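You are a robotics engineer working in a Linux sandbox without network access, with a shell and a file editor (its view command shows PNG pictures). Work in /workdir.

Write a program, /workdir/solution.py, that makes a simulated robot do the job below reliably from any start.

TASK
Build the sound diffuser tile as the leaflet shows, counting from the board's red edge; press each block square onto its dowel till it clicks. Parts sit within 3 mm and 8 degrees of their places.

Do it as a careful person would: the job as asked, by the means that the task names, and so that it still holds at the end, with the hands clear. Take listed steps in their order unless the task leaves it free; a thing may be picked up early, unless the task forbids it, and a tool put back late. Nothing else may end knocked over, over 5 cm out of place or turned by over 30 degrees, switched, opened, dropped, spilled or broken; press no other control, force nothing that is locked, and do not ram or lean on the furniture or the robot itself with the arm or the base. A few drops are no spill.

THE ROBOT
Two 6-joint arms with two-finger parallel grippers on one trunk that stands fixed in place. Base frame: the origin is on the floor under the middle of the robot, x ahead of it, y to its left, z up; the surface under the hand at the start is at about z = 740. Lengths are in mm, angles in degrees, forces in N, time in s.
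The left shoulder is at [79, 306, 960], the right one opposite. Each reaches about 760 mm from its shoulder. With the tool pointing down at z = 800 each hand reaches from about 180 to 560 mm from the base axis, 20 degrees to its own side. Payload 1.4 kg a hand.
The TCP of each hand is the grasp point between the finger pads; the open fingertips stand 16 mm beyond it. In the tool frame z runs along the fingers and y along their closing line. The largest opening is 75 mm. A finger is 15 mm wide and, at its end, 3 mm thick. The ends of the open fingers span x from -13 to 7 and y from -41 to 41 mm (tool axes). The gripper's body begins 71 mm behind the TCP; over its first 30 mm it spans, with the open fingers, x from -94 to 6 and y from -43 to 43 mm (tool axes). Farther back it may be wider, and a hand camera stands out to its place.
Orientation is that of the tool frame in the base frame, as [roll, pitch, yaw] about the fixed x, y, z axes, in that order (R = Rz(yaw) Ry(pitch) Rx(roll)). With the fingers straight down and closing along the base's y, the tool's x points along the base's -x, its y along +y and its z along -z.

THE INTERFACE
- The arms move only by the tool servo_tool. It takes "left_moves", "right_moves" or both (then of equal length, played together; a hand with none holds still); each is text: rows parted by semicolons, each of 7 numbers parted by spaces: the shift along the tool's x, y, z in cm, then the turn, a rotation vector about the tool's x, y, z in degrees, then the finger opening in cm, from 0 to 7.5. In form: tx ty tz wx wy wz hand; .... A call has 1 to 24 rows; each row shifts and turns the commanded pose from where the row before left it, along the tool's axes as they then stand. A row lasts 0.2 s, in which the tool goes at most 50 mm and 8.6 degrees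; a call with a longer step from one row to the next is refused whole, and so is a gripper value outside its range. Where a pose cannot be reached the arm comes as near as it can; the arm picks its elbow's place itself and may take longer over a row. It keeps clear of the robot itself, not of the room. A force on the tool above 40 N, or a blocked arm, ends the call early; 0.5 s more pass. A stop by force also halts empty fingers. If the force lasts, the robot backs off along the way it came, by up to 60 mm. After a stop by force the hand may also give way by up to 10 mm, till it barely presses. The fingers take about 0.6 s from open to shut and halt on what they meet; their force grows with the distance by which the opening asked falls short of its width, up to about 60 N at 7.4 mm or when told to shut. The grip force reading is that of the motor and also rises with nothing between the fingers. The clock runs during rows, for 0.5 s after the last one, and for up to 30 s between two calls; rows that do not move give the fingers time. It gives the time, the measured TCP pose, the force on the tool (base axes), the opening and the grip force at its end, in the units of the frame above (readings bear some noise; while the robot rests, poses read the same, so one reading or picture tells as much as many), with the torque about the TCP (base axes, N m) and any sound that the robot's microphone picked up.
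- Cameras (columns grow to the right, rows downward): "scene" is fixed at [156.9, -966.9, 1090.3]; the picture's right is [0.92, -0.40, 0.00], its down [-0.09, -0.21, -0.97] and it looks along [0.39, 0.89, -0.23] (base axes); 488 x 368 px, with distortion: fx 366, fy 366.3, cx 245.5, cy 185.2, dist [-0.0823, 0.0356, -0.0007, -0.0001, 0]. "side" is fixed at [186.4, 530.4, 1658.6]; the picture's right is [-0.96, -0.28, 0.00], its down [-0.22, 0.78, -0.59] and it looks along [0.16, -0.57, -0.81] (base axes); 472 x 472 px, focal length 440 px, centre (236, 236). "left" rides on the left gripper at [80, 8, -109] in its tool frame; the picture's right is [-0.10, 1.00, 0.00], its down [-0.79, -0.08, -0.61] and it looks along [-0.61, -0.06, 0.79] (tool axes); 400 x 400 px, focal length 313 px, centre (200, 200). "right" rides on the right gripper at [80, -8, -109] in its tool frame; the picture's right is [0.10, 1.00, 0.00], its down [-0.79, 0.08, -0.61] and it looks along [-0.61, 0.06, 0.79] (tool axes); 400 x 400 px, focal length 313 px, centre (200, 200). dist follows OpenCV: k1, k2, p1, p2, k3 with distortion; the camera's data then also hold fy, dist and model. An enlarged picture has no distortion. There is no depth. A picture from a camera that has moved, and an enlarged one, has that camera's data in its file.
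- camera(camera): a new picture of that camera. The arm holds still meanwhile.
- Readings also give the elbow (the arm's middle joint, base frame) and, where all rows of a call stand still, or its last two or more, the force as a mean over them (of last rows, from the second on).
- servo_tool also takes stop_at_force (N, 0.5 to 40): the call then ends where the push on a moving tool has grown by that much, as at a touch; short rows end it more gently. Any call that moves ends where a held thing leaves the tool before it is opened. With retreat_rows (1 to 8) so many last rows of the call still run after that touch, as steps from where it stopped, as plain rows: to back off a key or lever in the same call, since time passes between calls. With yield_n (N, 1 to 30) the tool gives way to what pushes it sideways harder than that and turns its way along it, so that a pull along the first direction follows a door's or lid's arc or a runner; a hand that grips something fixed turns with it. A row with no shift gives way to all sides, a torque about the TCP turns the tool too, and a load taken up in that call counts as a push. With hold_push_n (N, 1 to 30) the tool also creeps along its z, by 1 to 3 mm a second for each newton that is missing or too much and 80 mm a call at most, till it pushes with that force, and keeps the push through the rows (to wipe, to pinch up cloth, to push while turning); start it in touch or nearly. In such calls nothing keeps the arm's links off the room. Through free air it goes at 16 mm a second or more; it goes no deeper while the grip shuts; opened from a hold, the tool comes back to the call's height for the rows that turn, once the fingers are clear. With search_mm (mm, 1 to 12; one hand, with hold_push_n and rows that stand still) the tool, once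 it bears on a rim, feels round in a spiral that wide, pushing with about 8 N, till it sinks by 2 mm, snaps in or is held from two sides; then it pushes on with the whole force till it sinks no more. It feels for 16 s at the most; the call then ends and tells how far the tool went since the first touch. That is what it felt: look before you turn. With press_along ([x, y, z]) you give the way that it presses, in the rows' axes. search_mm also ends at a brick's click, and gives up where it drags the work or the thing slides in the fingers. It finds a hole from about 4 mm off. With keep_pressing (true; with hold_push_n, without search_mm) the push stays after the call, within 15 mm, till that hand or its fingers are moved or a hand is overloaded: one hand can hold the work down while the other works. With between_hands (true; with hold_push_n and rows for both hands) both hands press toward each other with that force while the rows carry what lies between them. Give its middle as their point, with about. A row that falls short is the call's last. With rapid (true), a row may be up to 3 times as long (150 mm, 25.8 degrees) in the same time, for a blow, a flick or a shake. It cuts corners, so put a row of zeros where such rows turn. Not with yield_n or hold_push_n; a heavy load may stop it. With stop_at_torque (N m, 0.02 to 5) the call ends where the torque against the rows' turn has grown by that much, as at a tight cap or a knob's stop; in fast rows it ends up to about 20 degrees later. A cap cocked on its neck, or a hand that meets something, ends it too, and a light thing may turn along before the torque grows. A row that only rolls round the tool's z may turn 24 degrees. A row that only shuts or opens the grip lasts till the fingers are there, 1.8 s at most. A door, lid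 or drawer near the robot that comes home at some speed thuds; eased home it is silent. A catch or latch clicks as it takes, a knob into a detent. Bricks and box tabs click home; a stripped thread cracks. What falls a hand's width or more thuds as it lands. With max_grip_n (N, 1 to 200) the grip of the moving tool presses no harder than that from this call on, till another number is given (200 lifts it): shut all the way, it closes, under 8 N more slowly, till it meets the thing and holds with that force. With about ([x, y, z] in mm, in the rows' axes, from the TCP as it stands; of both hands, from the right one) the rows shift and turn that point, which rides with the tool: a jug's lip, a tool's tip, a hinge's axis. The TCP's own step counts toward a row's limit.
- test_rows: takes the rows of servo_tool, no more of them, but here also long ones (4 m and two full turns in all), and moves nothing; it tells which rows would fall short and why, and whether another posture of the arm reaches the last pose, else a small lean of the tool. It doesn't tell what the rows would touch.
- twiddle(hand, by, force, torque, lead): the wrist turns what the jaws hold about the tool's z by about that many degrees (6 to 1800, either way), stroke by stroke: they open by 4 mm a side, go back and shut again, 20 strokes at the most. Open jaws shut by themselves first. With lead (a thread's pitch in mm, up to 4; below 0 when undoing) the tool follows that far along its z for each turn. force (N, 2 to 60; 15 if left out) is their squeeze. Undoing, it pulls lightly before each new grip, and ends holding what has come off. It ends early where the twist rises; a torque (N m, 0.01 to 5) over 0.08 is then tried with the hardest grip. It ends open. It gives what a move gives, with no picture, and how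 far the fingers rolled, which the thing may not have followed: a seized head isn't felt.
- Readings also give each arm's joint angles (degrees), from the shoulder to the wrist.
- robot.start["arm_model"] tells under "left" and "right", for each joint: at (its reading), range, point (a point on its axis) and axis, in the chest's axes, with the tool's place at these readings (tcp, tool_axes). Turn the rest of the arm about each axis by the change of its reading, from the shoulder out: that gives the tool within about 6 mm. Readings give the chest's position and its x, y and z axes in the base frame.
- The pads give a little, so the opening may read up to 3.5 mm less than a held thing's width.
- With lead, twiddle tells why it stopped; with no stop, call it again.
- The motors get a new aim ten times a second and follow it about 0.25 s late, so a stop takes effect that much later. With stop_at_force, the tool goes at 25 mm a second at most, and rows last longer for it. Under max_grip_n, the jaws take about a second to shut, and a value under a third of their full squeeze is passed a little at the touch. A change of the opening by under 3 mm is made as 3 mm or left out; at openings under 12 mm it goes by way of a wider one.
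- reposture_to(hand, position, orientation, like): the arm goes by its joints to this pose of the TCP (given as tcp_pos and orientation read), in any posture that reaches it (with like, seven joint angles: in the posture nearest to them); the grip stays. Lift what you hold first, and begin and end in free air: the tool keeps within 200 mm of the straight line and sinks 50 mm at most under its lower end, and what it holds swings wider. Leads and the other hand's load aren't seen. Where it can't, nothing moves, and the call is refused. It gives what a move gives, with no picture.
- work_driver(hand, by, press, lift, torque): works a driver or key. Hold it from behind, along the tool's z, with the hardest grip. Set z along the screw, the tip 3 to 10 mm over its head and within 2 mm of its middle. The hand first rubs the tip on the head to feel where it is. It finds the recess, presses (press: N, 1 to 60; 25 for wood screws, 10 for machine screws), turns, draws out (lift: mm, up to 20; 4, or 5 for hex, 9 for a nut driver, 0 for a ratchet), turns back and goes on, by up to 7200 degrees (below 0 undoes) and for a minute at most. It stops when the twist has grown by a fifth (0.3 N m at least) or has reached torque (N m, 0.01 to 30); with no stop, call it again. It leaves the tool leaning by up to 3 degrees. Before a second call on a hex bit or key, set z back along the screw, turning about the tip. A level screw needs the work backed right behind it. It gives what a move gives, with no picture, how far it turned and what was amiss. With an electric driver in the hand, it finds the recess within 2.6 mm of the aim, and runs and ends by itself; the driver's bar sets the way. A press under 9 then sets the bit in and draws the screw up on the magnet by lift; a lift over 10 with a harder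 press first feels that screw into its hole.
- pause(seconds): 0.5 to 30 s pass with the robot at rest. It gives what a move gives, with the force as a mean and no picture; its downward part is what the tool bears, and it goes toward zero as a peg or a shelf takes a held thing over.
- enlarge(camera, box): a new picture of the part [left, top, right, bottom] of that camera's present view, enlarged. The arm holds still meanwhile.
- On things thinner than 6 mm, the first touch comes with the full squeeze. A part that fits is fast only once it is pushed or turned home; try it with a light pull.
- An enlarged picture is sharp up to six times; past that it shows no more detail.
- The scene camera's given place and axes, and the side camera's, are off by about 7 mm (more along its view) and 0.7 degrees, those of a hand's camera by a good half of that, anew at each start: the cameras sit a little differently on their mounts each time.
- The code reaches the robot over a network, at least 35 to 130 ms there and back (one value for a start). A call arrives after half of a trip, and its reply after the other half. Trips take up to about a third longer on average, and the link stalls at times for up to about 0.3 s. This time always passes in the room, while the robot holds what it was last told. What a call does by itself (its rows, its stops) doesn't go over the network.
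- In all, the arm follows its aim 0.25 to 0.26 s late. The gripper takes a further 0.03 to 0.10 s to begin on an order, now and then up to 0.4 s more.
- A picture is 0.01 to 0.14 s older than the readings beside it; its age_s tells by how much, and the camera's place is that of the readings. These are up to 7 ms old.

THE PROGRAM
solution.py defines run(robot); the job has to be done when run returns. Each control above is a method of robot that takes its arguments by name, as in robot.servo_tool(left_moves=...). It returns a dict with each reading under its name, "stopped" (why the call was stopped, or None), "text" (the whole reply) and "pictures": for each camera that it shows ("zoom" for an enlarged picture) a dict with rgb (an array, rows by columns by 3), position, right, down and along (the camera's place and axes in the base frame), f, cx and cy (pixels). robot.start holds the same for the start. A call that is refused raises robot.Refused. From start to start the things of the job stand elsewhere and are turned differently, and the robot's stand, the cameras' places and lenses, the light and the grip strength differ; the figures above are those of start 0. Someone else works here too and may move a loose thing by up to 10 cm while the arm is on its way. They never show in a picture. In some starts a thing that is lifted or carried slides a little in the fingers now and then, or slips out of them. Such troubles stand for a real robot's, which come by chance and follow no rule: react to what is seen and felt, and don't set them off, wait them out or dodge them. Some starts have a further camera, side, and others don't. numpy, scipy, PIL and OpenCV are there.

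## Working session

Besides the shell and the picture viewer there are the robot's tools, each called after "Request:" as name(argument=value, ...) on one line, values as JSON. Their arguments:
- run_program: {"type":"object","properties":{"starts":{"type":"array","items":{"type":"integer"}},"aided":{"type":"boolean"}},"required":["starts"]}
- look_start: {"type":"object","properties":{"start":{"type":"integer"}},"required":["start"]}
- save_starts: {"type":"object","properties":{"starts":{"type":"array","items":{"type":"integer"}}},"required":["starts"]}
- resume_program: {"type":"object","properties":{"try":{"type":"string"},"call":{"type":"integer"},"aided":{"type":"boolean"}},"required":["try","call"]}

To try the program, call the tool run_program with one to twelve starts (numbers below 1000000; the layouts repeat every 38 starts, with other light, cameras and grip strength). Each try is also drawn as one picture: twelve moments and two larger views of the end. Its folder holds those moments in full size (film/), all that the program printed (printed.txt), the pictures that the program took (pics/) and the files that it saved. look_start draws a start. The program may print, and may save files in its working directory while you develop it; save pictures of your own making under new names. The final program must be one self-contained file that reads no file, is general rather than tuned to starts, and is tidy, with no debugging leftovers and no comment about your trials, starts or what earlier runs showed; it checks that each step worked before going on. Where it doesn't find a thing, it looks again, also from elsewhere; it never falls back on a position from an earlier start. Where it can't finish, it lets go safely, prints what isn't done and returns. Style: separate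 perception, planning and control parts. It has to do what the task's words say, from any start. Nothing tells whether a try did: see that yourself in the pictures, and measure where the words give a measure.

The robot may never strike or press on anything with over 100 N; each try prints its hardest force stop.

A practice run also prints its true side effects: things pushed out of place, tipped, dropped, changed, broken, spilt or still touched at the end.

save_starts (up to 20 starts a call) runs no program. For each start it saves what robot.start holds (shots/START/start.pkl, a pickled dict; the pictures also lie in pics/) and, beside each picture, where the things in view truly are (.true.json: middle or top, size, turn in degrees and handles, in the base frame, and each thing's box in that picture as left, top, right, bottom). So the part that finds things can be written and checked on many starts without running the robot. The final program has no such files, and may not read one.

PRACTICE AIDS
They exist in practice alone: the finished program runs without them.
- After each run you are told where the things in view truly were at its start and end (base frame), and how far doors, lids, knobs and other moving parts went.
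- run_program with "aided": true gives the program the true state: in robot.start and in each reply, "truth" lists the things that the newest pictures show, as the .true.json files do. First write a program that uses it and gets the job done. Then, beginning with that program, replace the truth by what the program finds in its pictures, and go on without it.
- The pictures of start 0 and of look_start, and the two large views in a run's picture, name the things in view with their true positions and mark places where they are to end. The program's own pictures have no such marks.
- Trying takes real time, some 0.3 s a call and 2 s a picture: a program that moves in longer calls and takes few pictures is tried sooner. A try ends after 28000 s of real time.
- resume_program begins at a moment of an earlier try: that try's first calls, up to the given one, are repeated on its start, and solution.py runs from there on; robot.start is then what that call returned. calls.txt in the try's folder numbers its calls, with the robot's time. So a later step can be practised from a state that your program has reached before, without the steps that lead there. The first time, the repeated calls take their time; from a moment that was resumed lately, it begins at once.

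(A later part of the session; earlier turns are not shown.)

```bash
cd /workdir && cat src/1_view.py
```

```text
# ======================================================================================
# Perception
# ======================================================================================

COLOURS = ("beige", "orange", "purple", "grey", "red", "dowel", "pale")
BEIGE, ORANGE, PURPLE, GREY, RED, DOWEL, PALE = range(len(COLOURS))
OUTLINE, CREASE, THIN_LINE = range(3)

Marks = namedtuple("Marks", "point along outward colour form length")


def ramp(values, low, high):
    return np.clip((values - low) / (high - low), 0.0, 1.0)


class View:
    """One picture of a hand camera, with its pixels sorted into the colours of the job."""

    def __init__(self, arm, picture, opening):
        self.arm, self.opening = arm, opening
        self.picture, self.truth = picture, REC and REC.last and REC.last.get("truth")  # DEV
        self.rgb = np.asarray(picture["rgb"], np.float32)
        self.size = np.array(self.rgb.shape[1::-1])
        self.focal = picture["f"]
        self.middle = np.array([picture["cx"], picture["cy"]]) - 0.5
        self.joints = arm.solve(read_camera_pose(picture) @ inverse(arm.mount))
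        self.place()
        gripper = self._gripper_mask()
        margin = 2 * int(self.focal / 90) + 1
        self.free = cv2.dilate(gripper, np.ones((margin, margin), np.uint8)) == 0
        self.colours = self._sort_colours(gripper)

    def place(self):
        """Take the true poses of the tool and the camera from the arm's model."""
        self.tool = self.arm.true_tool(self.joints)
        self.camera = self.tool @ self.arm.true_mount()

    def to_camera(self, points):
        return (points - self.camera[:3, 3]) @ self.camera[:3, :3]

    def project(self, points):
        seen = self.to_camera(points)
        return seen[..., :2] / np.maximum(seen[..., 2:], 1.0) * self.focal + self.middle

    def sensitivity(self, points, normals):
        """Rows: pixels along the normal per motion of the point's body in the base frame."""
        seen = self.to_camera(points)
        slope = np.c_[normals, -np.sum(normals * seen[:, :2], axis=1) / seen[:, 2]]
        slope = slope * (self.focal / seen[:, 2:]) @ self.camera[:3, :3].T
        return np.c_[slope, np.cross(points, slope)]

    def rays(self, pixels):
        slopes = (pixels - self.middle) / self.focal
        return np.c_[slopes, np.ones(len(pixels))] @ self.camera[:3, :3].T

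    def inside(self, pixels, border=0):
        return np.all((pixels >= border) & (pixels <= self.size - 1 - border), axis=-1)

    def at(self, image, pixels):
        index = np.clip(np.rint(pixels), 0, self.size - 1).astype(int)
        return image[index[..., 1], index[..., 0]]

    def shows(self, pixels):
        return self.inside(pixels) & self.at(self.free, pixels)

    def flatten(self, image, origin, across, down, shape):
        """The image as it lies on a plane: pixel (i, j) is at origin + j across + i down."""
        lens = np.array([[self.focal, 0, self.middle[0]], [0, self.focal, self.middle[1]],
                         [0, 0, 1]])
        plane = np.array([across, down, origin - self.camera[:3, 3]], float).T
        warp = lens @ self.camera[:3, :3].T @ plane
        flat = cv2.warpPerspective(image.astype(np.float32), warp, (shape[1], shape[0]),
                                   flags=cv2.INTER_LINEAR | cv2.WARP_INVERSE_MAP)
        rows, columns = np.ogrid[:shape[0], :shape[1]]
        flat[warp[2, 0] * columns + warp[2, 1] * rows + warp[2, 2] < 10] = 0
        return flat

    def _gripper_mask(self):
        pieces = [box_corners((101, 150, 40)) + (-44, 0, -81)]
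        for sign in (-1, 1):
            sections = [finger_corners(sign, self.opening, s) for s in FINGER_SECTIONS]
            pieces += [np.r_[a, b] for a, b in zip(sections, sections[1:])]
        mask = np.zeros(self.rgb.shape[:2], np.uint8)
        for piece in pieces:
            pixels = np.rint(self.project(transform(self.tool, piece))).astype(np.int32)
            cv2.fillConvexPoly(mask, cv2.convexHull(pixels), 1)
        return mask

    def _white_balance(self, tint, light, gripper):
        """The camera's tint on colourless things: first the gripper's, then the table's."""
        if self.arm.neutral is None:
            core = cv2.erode(gripper, np.ones((31, 31), np.uint8)) > 0
            self.arm.neutral = np.median(tint[core], axis=0)
        bright = self.free & (light > 0.5 * np.percentile(light[self.free], 80))
        tints = tint[bright & (self.rgb.max(axis=2) < 250)][::5]
        neutral = self.arm.neutral
        for _ in range(4):
            near = tints[np.linalg.norm(tints - neutral, axis=1) < 0.1]
            if len(near) < 400:
                return self.arm.neutral
            neutral = near.mean(axis=0)
        self.arm.neutral = 0.7 * self.arm.neutral + 0.3 * neutral
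        return neutral

    def _sort_colours(self, gripper):
        smooth = cv2.GaussianBlur(self.rgb, (0, 0), 0.8)
        logs, light = np.log(smooth + 6) + 0.2 * (smooth / 255) ** 4, smooth.mean(axis=2)
        tint = logs[..., :2] - logs[..., 1:]
        tint = tint - self._white_balance(tint, light, gripper)
        reddish, yellowish = tint[..., 0], tint[..., 1]
        light = light / max(np.percentile(light[self.free], 85), 1.0)
        purple = ramp(0.5 * reddish - yellowish, 0.3, 0.5) * ramp(yellowish, -0.1, -0.25)
        red = ramp(reddish - 0.5 * yellowish, 0.55, 0.8) * (1 - purple)
        rest = 1 - purple - red
        deep = rest * ramp(yellowish + reddish, 0.7, 0.9)
        orange = deep * ramp(reddish - 0.3 * yellowish, 0.17, 0.27)
        beige = (rest - deep) * ramp(yellowish + 0.3 * reddish, 0.11, 0.19)
        grey = (rest - deep - beige) * ramp(light, 0.55, 0.4)
        pale = rest - deep - beige - grey
        return np.dstack([beige, orange, purple, grey, red, deep - orange, pale]).astype(np.float32)


def line_marks(view, start, end, outward, colour, form):
    """Evenly spaced points of a straight edge, to be looked for in the picture."""
    pixels = np.clip(view.project(np.array([start, end])), -400, 800)
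    count = int(np.clip(np.linalg.norm(pixels[1] - pixels[0]) / 7, 2, 36))
    shares = 0.04 + 0.92 * (np.arange(count)[:, None] + 0.5) / count
    return Marks(start + shares * (end - start), np.tile(unit(end - start), (count, 1)),
                 np.tile(outward, (count, 1)), np.full(count, colour), np.full(count, form),
                 np.full(count, 0.9 * np.linalg.norm(end - start) / count))


def join_marks(parts):
    return Marks(*(np.concatenate(field) for field in zip(*parts)))


class Body:
    """A box-shaped thing. Its pose is kept relative to its carrier: the board, a hand or none."""
    colour = PALE
    own_colours = ()

    def __init__(self, size, local):
        self.size, self.local = np.array(size, float), local
        self.carrier = None
        self.slot = None

    def pose(self, tool=None):
        if self.carrier is None:
            return self.local
        return (tool if isinstance(self.carrier, ArmModel) else self.carrier.local) @ self.local

    def box_marks(self, view, skip=()):
        """The box's edges that face the camera."""
        pose, half = self.pose(view.tool), self.size / 2
        eye = transform(inverse(pose), view.camera[:3, 3])
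        faces = [sign * axis for axis in np.eye(3) for sign in (-1, 1)]
        parts = []
        for first, second in itertools.combinations(faces, 2):
            if first @ second or tuple(first + second) in skip:
                continue
            middle, reach = (first + second) * half, (1 - abs(first + second)) * half
            sight = unit(eye - middle)
            low, high = sorted((first @ sight, second @ sight))
            if high > 0.03 and not 0 < low < 0.1:
                ends = transform(pose, [middle - reach, middle + reach])
                parts.append(line_marks(view, *ends, pose[:3, :3] @ unit(middle), self.colour,
                                        CREASE if low > 0 else OUTLINE))
        return parts

    def marks(self, view):
        return self.box_marks(view)


class Block(Body):
    """A block; its hole is in the face at -z."""

    def __init__(self, kind, local):
        super().__init__((BLOCK_WIDTH, BLOCK_WIDTH, BLOCK_HEIGHTS[kind]), local)
        self.kind, self.colour = kind, COLOURS.index(kind)
        self.own_colours = (self.colour,)
        self.cell = None
        self.detours = 0

    def __repr__(self):
        return f"{self.kind} block"


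class Board(Body):
    colour = BEIGE
    own_colours = (BEIGE, RED, DOWEL)

    def __init__(self, local):
        super().__init__(BOARD_SIZE, local)
        self.dowels = list(CELLS)

    def seat(self, cell, kind):
        """The pose of a block that is home on the cell's dowel."""
        return self.local @ make_pose(cell_point(cell, BLOCK_HEIGHTS[kind] / 2))

    def marks(self, view):
        half, _, top = self.size / 2
        axes = self.local[:3, :3]

        def line(start, end, outward, colour, form):
            ends = transform(self.local, [(*start, top), (*end, top)])
            return line_marks(view, *ends, axes @ (*outward, 0), colour, form)

        parts = self.box_marks(view, skip=[(0, 1, 1)])
        for y, sign in ((half, 1), (half - RED_WIDTH, -1)):
            parts.append(line((-half, y), (half, y), (0, sign), RED, OUTLINE))
        for at in PITCH * np.arange(-2, 3):
            parts.append(line((at, -2 * PITCH), (at, 2 * PITCH), (1, 0), BEIGE, THIN_LINE))
            parts.append(line((-2 * PITCH, at), (2 * PITCH, at), (0, 1), BEIGE, THIN_LINE))
        turns = np.radians([0, 45, 90, 135, 180, 225, 270, 315])
        heights = DOWEL_HEIGHT * np.array([1, 1, 0.5, 0, 0, 0, 0.5, 1])
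        for cell in self.dowels:
            foot = transform(self.local, cell_point(cell))
            away = foot - view.camera[:3, 3]
            angles = np.arctan2(away[1], away[0]) + turns
            outward = np.c_[np.cos(angles), np.sin(angles), np.zeros(8)]
            parts.append(Marks(foot + DOWEL_RADIUS * outward + np.outer(heights, (0, 0, 1)),
                               outward[:, [1, 0, 2]] * (-1, 1, 0), outward, np.full(8, DOWEL),
                               np.full(8, OUTLINE), np.full(8, 2.0)))
        return parts


class Leaflet(Body):
    def __init__(self, local):
        super().__init__(LEAFLET_SIZE, local)

    def plan_points(self, points):
        """Where points (x, y) of the board are drawn in the leaflet's view from above."""
        flat = np.asarray(points)[:, :2] * PLAN_SCALE + PLAN_MIDDLE
        return transform(self.local, np.c_[flat, np.full(len(flat), self.size[2] / 2)])

    def marks(self, view):
        h = BOARD_SIZE[0] / 2
        r = h - RED_WIDTH
        edges = (((-h, h), (h, h), (0, 1), RED), ((-h, r), (h, r), (0, -1), RED),
                 ((-h, -h), (h, -h), (0, -1), BEIGE), ((-h, -h), (-h, r), (-1, 0), BEIGE),
                 ((h, -h), (h, r), (1, 0), BEIGE))
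        return [line_marks(view, *self.plan_points([start, end]),
                           self.local[:3, :2] @ outward, colour, OUTLINE)
                for start, end, outward, colour in edges]


def finger_marks(view):
    """The outline of the open fingers, which tells how the camera sits on the tool."""
    parts = []
    for sign in (-1, 1):
        tip, waist, hip, root = (finger_corners(sign, view.opening, s) for s in FINGER_SECTIONS[:4])
        edges = ((tip[1], waist[1], (0, sign, 0)), (waist[1], root[1], (0, sign, 0)),
                 (tip[3], waist[3], (0, -sign, 0)), (waist[3], hip[3], (0, -sign, 0)),
                 (tip[0], tip[1], (0, 0, 1)))
        parts += [line_marks(view, *transform(view.tool, [start, end]),
                             view.tool[:3, :3] @ outward, GREY, OUTLINE)
                  for start, end, outward in edges]
    return parts


def cast(view, bodies, pixels):
    """For each pixel, the index of the nearest body seen there (or -1) and its depth."""
    rays = view.rays(pixels)
    nearest, depth = np.full(len(pixels), -1), np.full(len(pixels), np.inf)
    for index, body in enumerate(bodies):
        pose = body.pose(view.tool)
        corners = view.project(transform(pose, box_corners(body.size)))
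        near = np.flatnonzero(np.all((pixels >= corners.min(axis=0))
                                     & (pixels <= corners.max(axis=0)), axis=1))
        eye = transform(inverse(pose), view.camera[:3, 3])
        way = rays[near] @ pose[:3, :3] + 1e-12
        a, b = (-body.size / 2 - eye) / way, (body.size / 2 - eye) / way
        enter, leave = np.minimum(a, b).max(axis=1), np.maximum(a, b).min(axis=1)
        hit = (enter < leave) & (enter > 0) & (enter < depth[near])
        nearest[near[hit]], depth[near[hit]] = index, enter[hit]
    return nearest, depth


def render(view, bodies, stride=2):
    """The picture's grid of body indices (-1 for none), at every stride-th pixel."""
    columns, rows = np.meshgrid(*(np.arange(0, n, stride) for n in view.size))
    nearest, _ = cast(view, bodies, np.c_[columns.ravel(), rows.ravel()].astype(float))
    return nearest.reshape(rows.shape)


class EdgeMatch:
    """The bodies' unhidden edge points, each paired with the edge found near it in a picture."""
    STEP, FLANK = 0.5, 2.0  # pixels

    def __init__(self, view, bodies, fitted, fingers):
        groups = [(bodies.index(body), body.marks(view)) for body in fitted]
        groups += [(-1, finger_marks(view))] if fingers else []
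        marks = join_marks([part for _, parts in groups for part in parts])
        owner = np.concatenate([np.full(len(part.point), index)
                                for index, parts in groups for part in parts])
        pixel = view.project(marks.point)
        along = view.project(marks.point + 0.1 * marks.along) - pixel
        normal = unit(along)[:, ::-1] * (1, -1)
        outward = view.project(marks.point + 0.1 * marks.outward) - pixel
        normal *= np.where(np.sum(normal * outward, axis=1) < 0, -1, 1)[:, None]
        half = np.minimum(5 * np.linalg.norm(along, axis=1) * marks.length, 4.0)
        along = unit(along) * half[:, None]
        depth = view.to_camera(marks.point)[:, 2]
        keep = view.inside(pixel, 5) & (depth > 25)
        for probe in (along, -along, -2.5 * normal, 2.5 * normal):
            other, other_depth = cast(view, bodies, pixel + probe)
            keep &= (owner < 0) | (view.at(view.free, pixel + probe)
                                   & ((other == owner) | (other_depth > depth - 3)))
        behind = np.array([body.colour for body in bodies] + [-1])[other]
        self.contrast = ((marks.form == OUTLINE) & (behind != marks.colour))[keep]
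        self.view, self.owner, self.point = view, owner[keep], marks.point[keep]
        self.pixel, self.normal, self.along = pixel[keep], normal[keep], along[keep]
        self.colour, self.form = marks.colour[keep], marks.form[keep]
        self.slack = np.hypot(1.0, 0.35 * view.focal / depth[keep])  # pixels
        self.found, self.weight = self.pixel, np.zeros(len(self.pixel))

    def search(self, reach):
        """Find each point's edge within reach pixels along its normal."""
        flank = int(self.FLANK / self.STEP)
        count = int(np.ceil(reach.max() / self.STEP)) + flank
        offsets = self.STEP * np.arange(-count, count + 1)
        line = self.pixel[:, None] + offsets[:, None] * self.normal[:, None]
        profile = np.mean([cv2.remap(self.view.rgb, np.float32(line + share * self.along[:, None]),
                                     None, cv2.INTER_LINEAR, borderMode=cv2.BORDER_REPLICATE)
                           for share in np.linspace(-1, 1, 7)], axis=0)
        profile = cv2.GaussianBlur(profile, (7, 1), 1.1)
        light = profile.mean(axis=2)
        level = cv2.blur(light, (13, 1)) + 25
        signal = np.dstack([light, 2 * (profile[..., :2] - profile[..., 1:])])
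        step = np.linalg.norm(np.gradient(signal, self.STEP, axis=1), axis=2) / level
        groove = (np.minimum(np.roll(light, 3, 1), np.roll(light, -3, 1)) - light) / level
        ridge = (np.roll(light, 3, 1) + np.roll(light, -3, 1) - 2 * light) / level
        strength = np.where((self.form == THIN_LINE)[:, None], ridge, step)
        index = np.clip(np.rint(line), 0, self.view.size - 1).astype(int)
        own = self.view.colours[index[..., 1], index[..., 0], self.colour[:, None]]
        within, beyond = np.roll(own, flank, 1), np.roll(own, -flank, 1)
        fits = within * np.where(self.contrast[:, None], 1 - 0.7 * beyond, 0.5 + 0.5 * beyond)
        before, after = np.roll(strength, 1, 1), np.roll(strength, -1, 1)
        peak = (strength >= before) & (strength > after) & (strength > 0.012)
        peak &= (abs(offsets) <= reach[:, None]) & ((self.form != THIN_LINE)[:, None] | (groove > 0))
        quality = peak * fits * abs(strength) / (abs(strength) + 0.05)
        best = np.argmax(quality * np.exp(-0.7 * (offsets / reach[:, None]) ** 2), axis=1)
        pick = np.arange(len(best)), best
        curve = np.minimum(before[pick] - 2 * strength[pick] + after[pick], -1e-9)
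        fine = np.clip(0.5 * (before[pick] - after[pick]) / curve, -0.5, 0.5)
        self.found = self.pixel + (offsets[best] + self.STEP * fine)[:, None] * self.normal
        self.weight = np.where(quality[pick] > 0.08, quality[pick], 0.0)

    def misses(self):
        return np.sum((self.found - self.view.project(self.point)) * self.normal, axis=1)


class Sighting(namedtuple("Sighting", "area colour marks edges")):
    """What a picture says of a body: the pixels where it should show, the share of them in
    its colour, the edge points in view and the share of them that lie on an edge."""

    @property
    def good(self):
        return self.marks >= 8 and self.edges > 0.55 and self.colour + self.edges > 1.35

    @property
    def bad(self):
        return self.area > 300 and self.colour + (self.edges if self.marks >= 8 else self.colour) < 0.9


UNSEEN = Sighting(0, 0.0, 0, 0.0)


class Scene:
    """The things and both arms' errors, estimated together by an iterated Kalman filter."""
    SLOTS = 22
    EDGE_NOISE = 0.7  # pixels

    def __init__(self, start):
        self.arms = {side: ArmModel(side, start) for side in SIDES}
        self.bodies = []
        self.board = self.leaflet = self.plan = None
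        self.covariance = np.diag(np.r_[ArmModel.PRIOR, ArmModel.PRIOR,
                                        np.zeros(6 * self.SLOTS)] ** 2)

    @property
    def blocks(self):
        return [body for body in self.bodies if isinstance(body, Block)]

    @property
    def loose(self):
        return [block for block in self.blocks if block.carrier is None]

    @property
    def resting(self):
        return [block for block in self.blocks if not isinstance(block.carrier, ArmModel)]

    @property
    def complete(self):
        """Whether the place of every block is known."""
        return bool(self.plan) and len(self.blocks) >= len(self.plan)

    def load(self, arm):
        return next((block for block in self.blocks if block.carrier is arm), None)

    @staticmethod
    def _index(thing):
        if isinstance(thing, ArmModel):
            return np.arange(24) + (0 if thing.side == "left" else 24)
        return np.arange(6) + 48 + 6 * thing.slot

    def add(self, body):
        body.slot = min(set(range(self.SLOTS)) - {other.slot for other in self.bodies})
        self.bodies.append(body)

    def remove(self, body):
        self._fade(self._index(body), 0.0)
        self.bodies.remove(body)

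    def assign(self, body, carrier, local):
        """Give the body a new carrier and pose, unrelated to the old ones."""
        body.carrier, body.local = carrier, local
        self._fade(self._index(body), 0.0)

    def _fade(self, index, share):
        self.covariance[index] *= share
        self.covariance[:, index] *= share

    def doubt(self, body, deviations):
        """Allow for a motion of the body, given along and about its own axes."""
        index = self._index(body)
        self.covariance[index, index] += deviations ** 2

    def doubt_slide(self, body, mm, degrees):
        """Allow for the body's having slid and turned on a level surface."""
        index = self._index(body)
        axes = np.kron(np.eye(2), body.pose()[:3, :3].T) * spread([mm, mm, 0], [0, 0, degrees])
        self.covariance[np.ix_(index, index)] += axes @ axes.T

    def _renew_play(self, view):
        """The joints' play changes from one picture to the next."""
        index, kept = self._index(view.arm)[ArmModel.PLAY], 0.5
        self._fade(index, kept)
        view.arm.errors[ArmModel.PLAY] *= kept
        self.covariance[index, index] += (1 - kept ** 2) * ArmModel.PRIOR[ArmModel.PLAY] ** 2

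    def snapshot(self):
        return (self.covariance.copy(), [(arm, arm.errors.copy()) for arm in self.arms.values()],
                [(body, body.local) for body in self.bodies])

    def restore(self, snapshot):
        covariance, arms, bodies = snapshot
        self.covariance, self.bodies = covariance.copy(), [body for body, _ in bodies]
        for arm, errors in arms:
            arm.errors = errors.copy()
        for body, local in bodies:
            body.local = local

    def present(self, view):
        """The bodies that may show in the view."""
        bodies = []
        for body in self.bodies:
            if body.carrier is view.arm or not isinstance(body.carrier, ArmModel):
                corners = transform(body.pose(view.tool), box_corners(body.size))
                pixels = view.project(corners)
                if (np.all(pixels.max(axis=0) > 0) and np.all(pixels.min(axis=0) < view.size)
                        and view.to_camera(corners)[:, 2].max() > 30):
                    bodies.append(body)
        return bodies

    def _rows(self, view, bodies, owners, slopes):
        """How points of the bodies move in the picture with each number of the state."""
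        tool, camera = view.arm.error_motions(view.joints)
        rows = np.zeros((len(slopes), len(self.covariance)))
        rows[:, self._index(view.arm)] = -slopes @ camera
        for owner in np.unique(owners):
            own = np.flatnonzero(owners == owner)
            carrier = view.arm
            if owner >= 0:
                body, carrier = bodies[owner], bodies[owner].carrier
                rows[np.ix_(own, self._index(body))] = slopes[own] @ adjoint(body.pose(view.tool))
            if carrier is not None:
                motions = tool if carrier is view.arm else adjoint(carrier.pose())
                rows[np.ix_(own, self._index(carrier))] += slopes[own] @ motions
        return rows

    def _apply(self, snapshot, change):
        _, arms, bodies = snapshot
        for arm, errors in arms:
            arm.errors = errors + change[self._index(arm)]
        for body, local in bodies:
            body.local = local @ from_step(change[self._index(body)])

    def align(self, view, body, seen):
        """Shift the state, as a start for a fit, till the body shows where the pose seen does."""
        corners = np.repeat(box_corners(body.size), 2, axis=0)
        normals = np.tile(np.eye(2), (8, 1))
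        points = transform(body.pose(view.tool), corners)
        misses = np.sum((view.project(transform(seen, corners)) - view.project(points)) * normals, 1)
        rows = self._rows(view, [body], np.zeros(16, int), view.sensitivity(points, normals))
        spreads = rows @ self.covariance @ rows.T + 25 * np.eye(16)
        self._apply(self.snapshot(), self.covariance @ rows.T @ np.linalg.solve(spreads, misses))

    def fit(self, view, ignore=(), fingers=False):
        """Bring the state into line with the edges in the view; returns each body's sighting."""
        self._renew_play(view)
        view.place()
        prior, covariance = self.snapshot(), self.covariance
        bodies = self.present(view)
        fitted = [body for body in bodies if body not in ignore]
        if not fitted and not fingers:
            return self._sightings(view, bodies, None)
        change, identity = np.zeros(len(covariance)), np.eye(len(covariance))
        gain, limit = identity, 14.0
        for _ in range(6):
            match = EdgeMatch(view, bodies, fitted, fingers)
            if not len(match.point):
                break
            rows = self._rows(view, bodies, match.owner, view.sensitivity(match.point, match.normal))
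            reach = np.minimum(3 * np.sqrt(np.sum(rows @ covariance * rows, axis=1) + 1), limit)
            last, limit = limit <= 2, max(2.0, 0.55 * reach.max())
            reach = np.maximum(reach, 2 * match.slack)
            match.search(reach)
            misses = match.misses() + rows @ change
            for scale in (0.5, 0.3, 0.2):
                weight = match.weight / (1 + ((misses - rows @ change) / (scale * reach)) ** 2) ** 2
                weighted = rows.T * weight / (self.EDGE_NOISE * match.slack) ** 2
                gain = identity + covariance @ (weighted @ rows)
                change = np.linalg.solve(gain, covariance @ (weighted @ misses))
            self._apply(prior, change)
            view.place()
            match.weight[abs(misses - rows @ change) > match.slack] = 0
            if last:
                break
        covariance = np.linalg.solve(gain, covariance)
        self.covariance = (covariance + covariance.T) / 2
        return self._sightings(view, bodies, match)

    @staticmethod
    def _sightings(view, bodies, match):
        stride = 3
        labels = np.where(view.free[::stride, ::stride], render(view, bodies, stride), -1)
        colours = view.colours[::stride, ::stride]
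        sightings = {}
        for index, body in enumerate(bodies):
            own = colours[labels == index][:, list(body.own_colours)].sum(axis=1)
            hits = match.weight[match.owner == index] > 0 if match else []
            share = 1.0 if not body.own_colours else float(own.mean()) if len(own) else 0.0
            sightings[body] = Sighting(len(own) * stride ** 2, share, len(hits),
                                       float(np.mean(hits)) if len(hits) else 0.0)
        return sightings

    def observe(self, view, fingers=False):
        """Fit the view; things that don't match get a wider search and are else left out."""
        for block in self.blocks:
            if block.carrier is None:
                self.doubt_slide(block, 0.15, 0.3)
        before = self.snapshot()
        sightings = self.fit(view, fingers=fingers)
        odd = [body for body, sighting in sightings.items()
               if sighting.bad or (sighting.marks >= 16 and not sighting.good)]
        if not odd:
            return sightings
        self.restore(before)
        for body in odd:
            self._widen(body)
        wider = self.fit(view, fingers=fingers)
        failed = [body for body in odd if not wider.get(body, UNSEEN).good]
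        if not failed:
            return wider
        self.restore(before)
        for body in set(odd) - set(failed):
            self._widen(body)
        final = self.fit(view, ignore=failed, fingers=fingers)
        return {**final, **{body: sightings[body] for body in failed}}

    def _widen(self, body):
        if isinstance(body.carrier, ArmModel):
            self.doubt(body, spread(4.0, 6.0))
        elif body.carrier is None:
            self.doubt_slide(body, 5.0, 8.0 if isinstance(body, Block) else 2.0)
        else:
            self.doubt_slide(body, 0.5, 2.0)
```

```bash
cd /workdir && cat src/2_find.py src/9_dev.py
```

```text
WORK_ORIGIN, WORK_SPAN = np.array([120.0, -620.0]), np.array([800.0, 1240.0])


def flatten_level(view, image, height, scale):
    """The image as it lies on a level plane over the work area: rows along y, columns along x."""
    shape = (int(WORK_SPAN[1] / scale), int(WORK_SPAN[0] / scale))
    return view.flatten(image, np.r_[WORK_ORIGIN, height], (scale, 0, 0), (0, scale, 0), shape)


def turned_grid(radius, scale, yaw):
    """The coordinates of a square template's pixels in axes turned by yaw."""
    ticks = scale * np.arange(-int(radius / scale), int(radius / scale) + 1)
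    x, y = np.meshgrid(ticks, ticks)
    return x * np.cos(yaw) + y * np.sin(yaw), y * np.cos(yaw) - x * np.sin(yaw)


def correlate(image, template):
    return cv2.filter2D(image, -1, template.astype(np.float32), borderType=cv2.BORDER_CONSTANT)


def best_spot(score, scale):
    _, value, _, spot = cv2.minMaxLoc(score)
    return value, scale * np.array(spot, float)


def find_board(views):
    """The board's pose, from its wooden square and red edge, or None."""
    scale, half = 4.0, BOARD_SIZE[0] / 2
    total = 0
    for view in views:
        wood = view.colours[..., BEIGE] + view.colours[..., RED]
        layers = np.dstack([wood, view.colours[..., RED], view.colours[..., PALE],
                            np.ones_like(wood)]) * view.free[..., None]
        total = total + flatten_level(view, layers, TABLE_Z + BOARD_SIZE[2], scale)
    wood, red, pale = (total[..., i] / np.maximum(total[..., 3], 1) for i in range(3))
    best = (0.45, None)
    for yaw in np.radians(np.arange(0, 360, 4)):
        x, y = turned_grid(160, scale, yaw)
        edge = np.maximum(abs(x), abs(y))
        square, rim = edge < half, (edge >= half) & (edge < half + 12)
        strip = square & (y > half - RED_WIDTH)
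        score = (correlate(wood - pale, 0.7 * square / square.sum())
                 - correlate(wood, 0.3 * rim / rim.sum()) + correlate(red, 0.4 * strip / strip.sum()))
        value, spot = best_spot(score, scale)
        if value > best[0]:
            middle = np.r_[WORK_ORIGIN + spot, TABLE_Z + BOARD_SIZE[2] / 2]
            best = (value, make_pose(middle, rot_z(yaw)))
    return best[1]


def match_board(scene, view):
    """Fit a view of the board, which may show far from where it is expected; returns whether
    it then matches. If it doesn't, the scene stays as it was."""
    before = scene.snapshot()
    for search in (False, True):
        view.place()
        seen = find_board([view]) if search else None
        if seen is not None:
            scene.align(view, scene.board, seen)
        sighting = scene.fit(view, fingers=view.opening > 70).get(scene.board, UNSEEN)
        log("board", view.arm.side, search, sighting)  # DEV
        if sighting.marks > 100 and sighting.edges > 0.68:
            return True
        scene.restore(before)
    return False


def find_leaflet(views, board):
    """The pose of the leaflet behind the board, from the outline of its plan, or None."""
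    scale, half, shape = 2.5, BOARD_SIZE[0] / 2, (64, 360)
    x, y = (values / PLAN_SCALE for values in turned_grid(66, scale, 0.0))
    edge = np.maximum(abs(x), abs(y))
    strip = (edge < half) & (y > half - RED_WIDTH)
    templates = (strip, (edge < half) & (edge > 2 * PITCH) & ~strip,
                 (edge > half + 4) & (edge < half + 18) & (y < half))
    layers = [np.dstack([view.colours[..., [RED, BEIGE, PALE]], np.ones(view.free.shape)])
              * view.free[..., None] for view in views]
    best = (0.55, None)
    for gap, yaw in itertools.product(np.arange(90, 240, 6), np.radians([-10, 0, 10])):
        axes = rot_z(yaw - np.pi / 2) @ rot_x(np.pi / 2 - LEAFLET_LEAN)
        origin = np.r_[board.local[:2, 3] + (gap, 0), TABLE_Z] - axes[:, 0] * scale * shape[1] / 2
        total = sum(view.flatten(layer, origin, scale * axes[:, 0], scale * axes[:, 1], shape)
                    for view, layer in zip(views, layers))
        score = sum(correlate(total[..., i] / np.maximum(total[..., 3], 2), part / part.sum())
                    for i, part in enumerate(templates)) / 3
        value, spot = best_spot(score, scale)
        if value > best[0]:
            middle = origin + axes @ np.r_[spot - PLAN_MIDDLE, -LEAFLET_SIZE[2] / 2]
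            best = (value, make_pose(middle, axes))
    return best[1]


def colours_at(scene, views, points, surface):
    """The mean colour shares at points of a body, over the views that show them, or None."""
    seen = []
    for view in views:
        others = [body for body in scene.present(view) if body is not surface]
        pixels = view.project(points)
        _, depth = cast(view, others, pixels)
        clear = view.shows(pixels) & (depth > view.to_camera(points)[:, 2])
        seen.append(view.at(view.colours, pixels[clear]))
    seen = np.concatenate(seen)
    return seen.mean(axis=0) if len(seen) >= len(points) else None


def find_dowels(scene, views):
    """The cells of the board that have a dowel, or None if some cell wasn't seen."""
    dowels = []
    for cell in CELLS:
        points = transform(scene.board.local, [cell_point(cell, z) for z in (4, 6, 8)])
        shares = colours_at(scene, views, points, scene.board)
        if shares is None:
            return None
        if shares[DOWEL] + shares[ORANGE] > 0.4:
            dowels.append(cell)
    return dowels


def read_plan(scene, views):
    """The kind of block that the leaflet shows on each dowel, or None if it isn't plain."""
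    patch = np.array(list(itertools.product((-10, 0, 10), (-10, 0, 10), (0,))))
    plan = {}
    for cell in scene.board.dowels:
        points = scene.leaflet.plan_points(cell_point(cell) + patch)
        shares = colours_at(scene, views, points, scene.leaflet)
        if shares is None:
            return None
        votes = shares[[BEIGE, ORANGE, PURPLE, GREY]] + (0, 0, 0, shares[PALE])
        if votes.max() < 0.55:
            return None
        plan[cell] = COLOURS[int(np.argmax(votes))]
    return plan


def block_guesses(scene, views, kind, lying=False):
    """Poses on the table, best first, at which a block would explain left-over pixels."""
    scale, colour, length = 2.0, COLOURS.index(kind), BLOCK_HEIGHTS[kind]
    height, long_side = (BLOCK_WIDTH, length) if lying else (length, BLOCK_WIDTH)
    votes = seen = 0
    for view in views:
        bodies = scene.present(view)
        labels = cv2.resize(render(view, bodies).astype(np.float32), tuple(map(int, view.size)),
                            interpolation=cv2.INTER_NEAREST).astype(int)
        hiding = [isinstance(body, Block) or body is scene.leaflet or body.colour == colour
                  for body in bodies]
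        explained = np.zeros(labels.shape)
        for index, body in enumerate(bodies):
            own = view.colours[..., list(body.own_colours)].sum(axis=2) if body.own_colours else 1
            explained += hiding[index] * (labels == index) * own
        unknown = view.free * (1 - explained)
        top = flatten_level(view, np.dstack([view.colours[..., colour] * unknown, unknown]),
                            TABLE_Z + height, scale)
        other = unknown * (1 - view.colours[..., colour])
        below = np.maximum(*(flatten_level(view, other, TABLE_Z + share * height, scale)
                             for share in (0.15, 0.55)))
        votes, seen = votes + top[..., 0] * (1 - 0.7 * below), seen + top[..., 1]
    footprint = (votes / np.maximum(seen, 1)).astype(np.float32)
    yaws = np.radians(np.arange(0, 180 if lying else 90, 10))
    scores = []
    for yaw in yaws:
        x, y = turned_grid(long_side / 2 + 22, scale, yaw)
        edge = np.maximum(abs(x) - long_side / 2, abs(y) - BLOCK_WIDTH / 2)
        face, rim = edge < -1, (edge > 1) & (edge < 8)
        scores.append(correlate(footprint, face / face.sum() - rim / rim.sum()))
    score, turn = np.max(scores, axis=0), np.argmax(scores, axis=0)
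    guesses = []
    while len(guesses) < 8:
        _, value, _, spot = cv2.minMaxLoc(score)
        if value < 0.3:
            break
        rotation = rot_z(yaws[turn[spot[::-1]]]) @ rot_y(np.pi / 2 if lying else 0.0)
        guesses.append(make_pose(np.r_[WORK_ORIGIN + scale * np.array(spot), TABLE_Z + height / 2],
                                 rotation))
        cv2.circle(score, spot, int(30 / scale), 0, -1)
    return guesses


def try_block(scene, views, block):
    """Fit a supposed block to the views; returns how well it matches, 0 to 1. Nothing else
    in the scene changes."""
    before, cameras = scene.snapshot(), [(view.tool, view.camera) for view in views]
    scene.add(block)
    scene.doubt_slide(block, 3.0, 6.0)
    top = transform(block.local, (0, 0, block.size[2] / 2))
    showing = [view for view in views if view.shows(view.project(top))]
    showing.sort(key=lambda view: np.linalg.norm((view.camera[:3, 3] - top) * (1, 1, 0.3)))
    sightings = [scene.fit(view).get(block, UNSEEN) for view in showing[:3]]
    scene.restore(before)
    for view, poses in zip(views, cameras):
        view.tool, view.camera = poses
    marks = sum(sighting.marks for sighting in sightings)
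    return sum(s.marks * s.colour * s.edges for s in sightings) / marks if marks >= 12 else 0.0


def find_blocks(scene, views, wanted):
    """Add to the scene the standing blocks seen in the views, up to the wanted numbers."""
    for kind in reversed(BLOCK_HEIGHTS):
        missing = wanted[kind] - sum(block.kind == kind for block in scene.blocks)
        for guess in block_guesses(scene, views, kind) if missing > 0 else ():
            block = Block(kind, guess)
            quality = try_block(scene, views, block)
            log("guess", kind, guess[:2, 3], block.local[:2, 3], round(quality, 2))  # DEV
            if quality > 0.48:
                scene.add(block)
                scene.doubt_slide(block, 2.0, 3.0)
                missing -= 1
                if not missing:
                    break




import pickle, time
np.set_printoptions(precision=1, suppress=True, linewidth=200)
cv2.setNumThreads(1)
REC=None
def log(*a):
    if REC: print(*a,file=REC.file,flush=True)
    else: print(*a,flush=True)
def clock(): return REC.clock if REC else 0
class Recorder:
    def __init__(s,robot):
        global REC; REC=s
        s.robot=robot; s.start=robot.start; s.Refused=robot.Refused; s.file=open('log.txt','w'); s.clock=0; s.n=0; s.k=0; s.pics={}; s.last=None
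        os.makedirs('dump',exist_ok=True)
    def __getattr__(s,name):
        def call(**kw):
            s.n+=1
            try: r=getattr(s.robot,name)(**kw)
            except s.Refused as e: log('!! refused',s.n,name,e); raise
            s.clock=r.get('clock',s.clock)
            if name=='camera': s.last=r
            else:
                extra=[l for l in r['text'].split('\n') if l and not l.startswith(('left','right','chest','clock','heard: snap'))]
                if extra or r['stopped']: log('!!',s.n,s.clock,r['stopped'],extra)
            return r
        return call
def truth_of(b,view):
    P=b.pose(view.tool); T=[t for t in view.truth or [] if t['name'].startswith(b.kind if isinstance(b,Block) else 'dowel')]
    return min(T,key=lambda t:np.linalg.norm(t['centre']-P[:3,3])) if T else None
def state(scene):
    nm=lambda c: None if c is None else 'board' if c is scene.board else c.side
    return dict(cov=scene.covariance.copy(),plan=scene.plan,dowels=scene.board and scene.board.dowels,arms={k:(a.errors.copy(),a.neutral,a.mount) for k,a in scene.arms.items()},
        bodies=[(getattr(b,'kind',type(b).__name__),b.local,nm(b.carrier),b.slot,getattr(b,'cell',None)) for b in scene.bodies])
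def load_dump(path):
    d=pickle.load(open(path,'rb')); S=d['state']; sc=Scene(pickle.load(open('/workdir/shots/0/start.pkl','rb')))
    sc.covariance=S['cov']; sc.plan=S['plan']
    for k,a in sc.arms.items(): a.errors,a.neutral,a.mount=S['arms'][k]
    for kind,local,c,slot,cell in S['bodies']:
        if kind=='Board': b=sc.board=Board(local); b.dowels=S['dowels']
        elif kind=='Leaflet': b=sc.leaflet=Leaflet(local)
        else: b=Block(kind,local); b.cell=cell
        b.slot=slot; b.carrier=sc.board if c=='board' else sc.arms.get(c); sc.bodies.append(b)
    v=View(sc.arms[d['side']],d['picture'],d['opening']); v.truth=d['truth']; v.tool,v.camera=d['poses']
    return sc,v
def dump(tag,scene,view,sightings=None):
    if not REC: return
    if tag!='after':
        REC.k+=1
        pickle.dump(dict(state=state(scene),picture=view.picture,side=view.arm.side,opening=view.opening,truth=view.truth,poses=(view.tool,view.camera)),open('dump/%03d_%s.pkl'%(REC.k,tag),'wb'))
    for b,s in (sightings or {}).items():
        if (s.marks>=8 and not s.good) or s.bad or isinstance(b.carrier,ArmModel):
            t=truth_of(b,view) if not isinstance(b,Leaflet) else None
            log('   see',REC.k,'call',REC.n,'BAD' if s.bad else 'ok' if s.good else 'weak',getattr(b,'kind',type(b).__name__),'held' if isinstance(b.carrier,ArmModel) else getattr(b,'cell',''),b.pose(view.tool)[:3,3],s.area,'%.2f'%s.colour,s.marks,'%.2f'%s.edges,t and (t['centre'],t['tilt']))

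def overlay(scene, view, scale=1):
    im=cv2.resize(view.rgb[...,::-1].astype(np.uint8),None,fx=scale,fy=scale,interpolation=cv2.INTER_CUBIC)
    b=scene.present(view)
    m=EdgeMatch(view,b,b,view.opening>70) if b else None
    if m and len(m.point):
        m.search(2*m.slack)
        for p,ok in zip(m.pixel,(m.weight>0)&(abs(m.misses())<m.slack)):
            cv2.circle(im,tuple(np.rint(((p+.5)*scale-.5)*16).astype(int).tolist()),16,(0,255,0) if ok else (255,0,255),-1,cv2.LINE_AA,4)
    return im
PAL=np.array([(120,200,230),(0,120,255),(200,0,150),(50,50,50),(0,0,220),(0,160,0),(255,255,255)],np.float32)
def classes(view): return (view.colours@PAL*(0.5+0.5*view.free[...,None])).astype(np.uint8)
def sheet(ims,cols,name='/workdir/view/a.png'):
    ims=list(ims)
    while len(ims)%cols: ims.append(ims[0]*0)
    cv2.imwrite(name,np.vstack([np.hstack(ims[i:i+cols]) for i in range(0,len(ims),cols)]))
```

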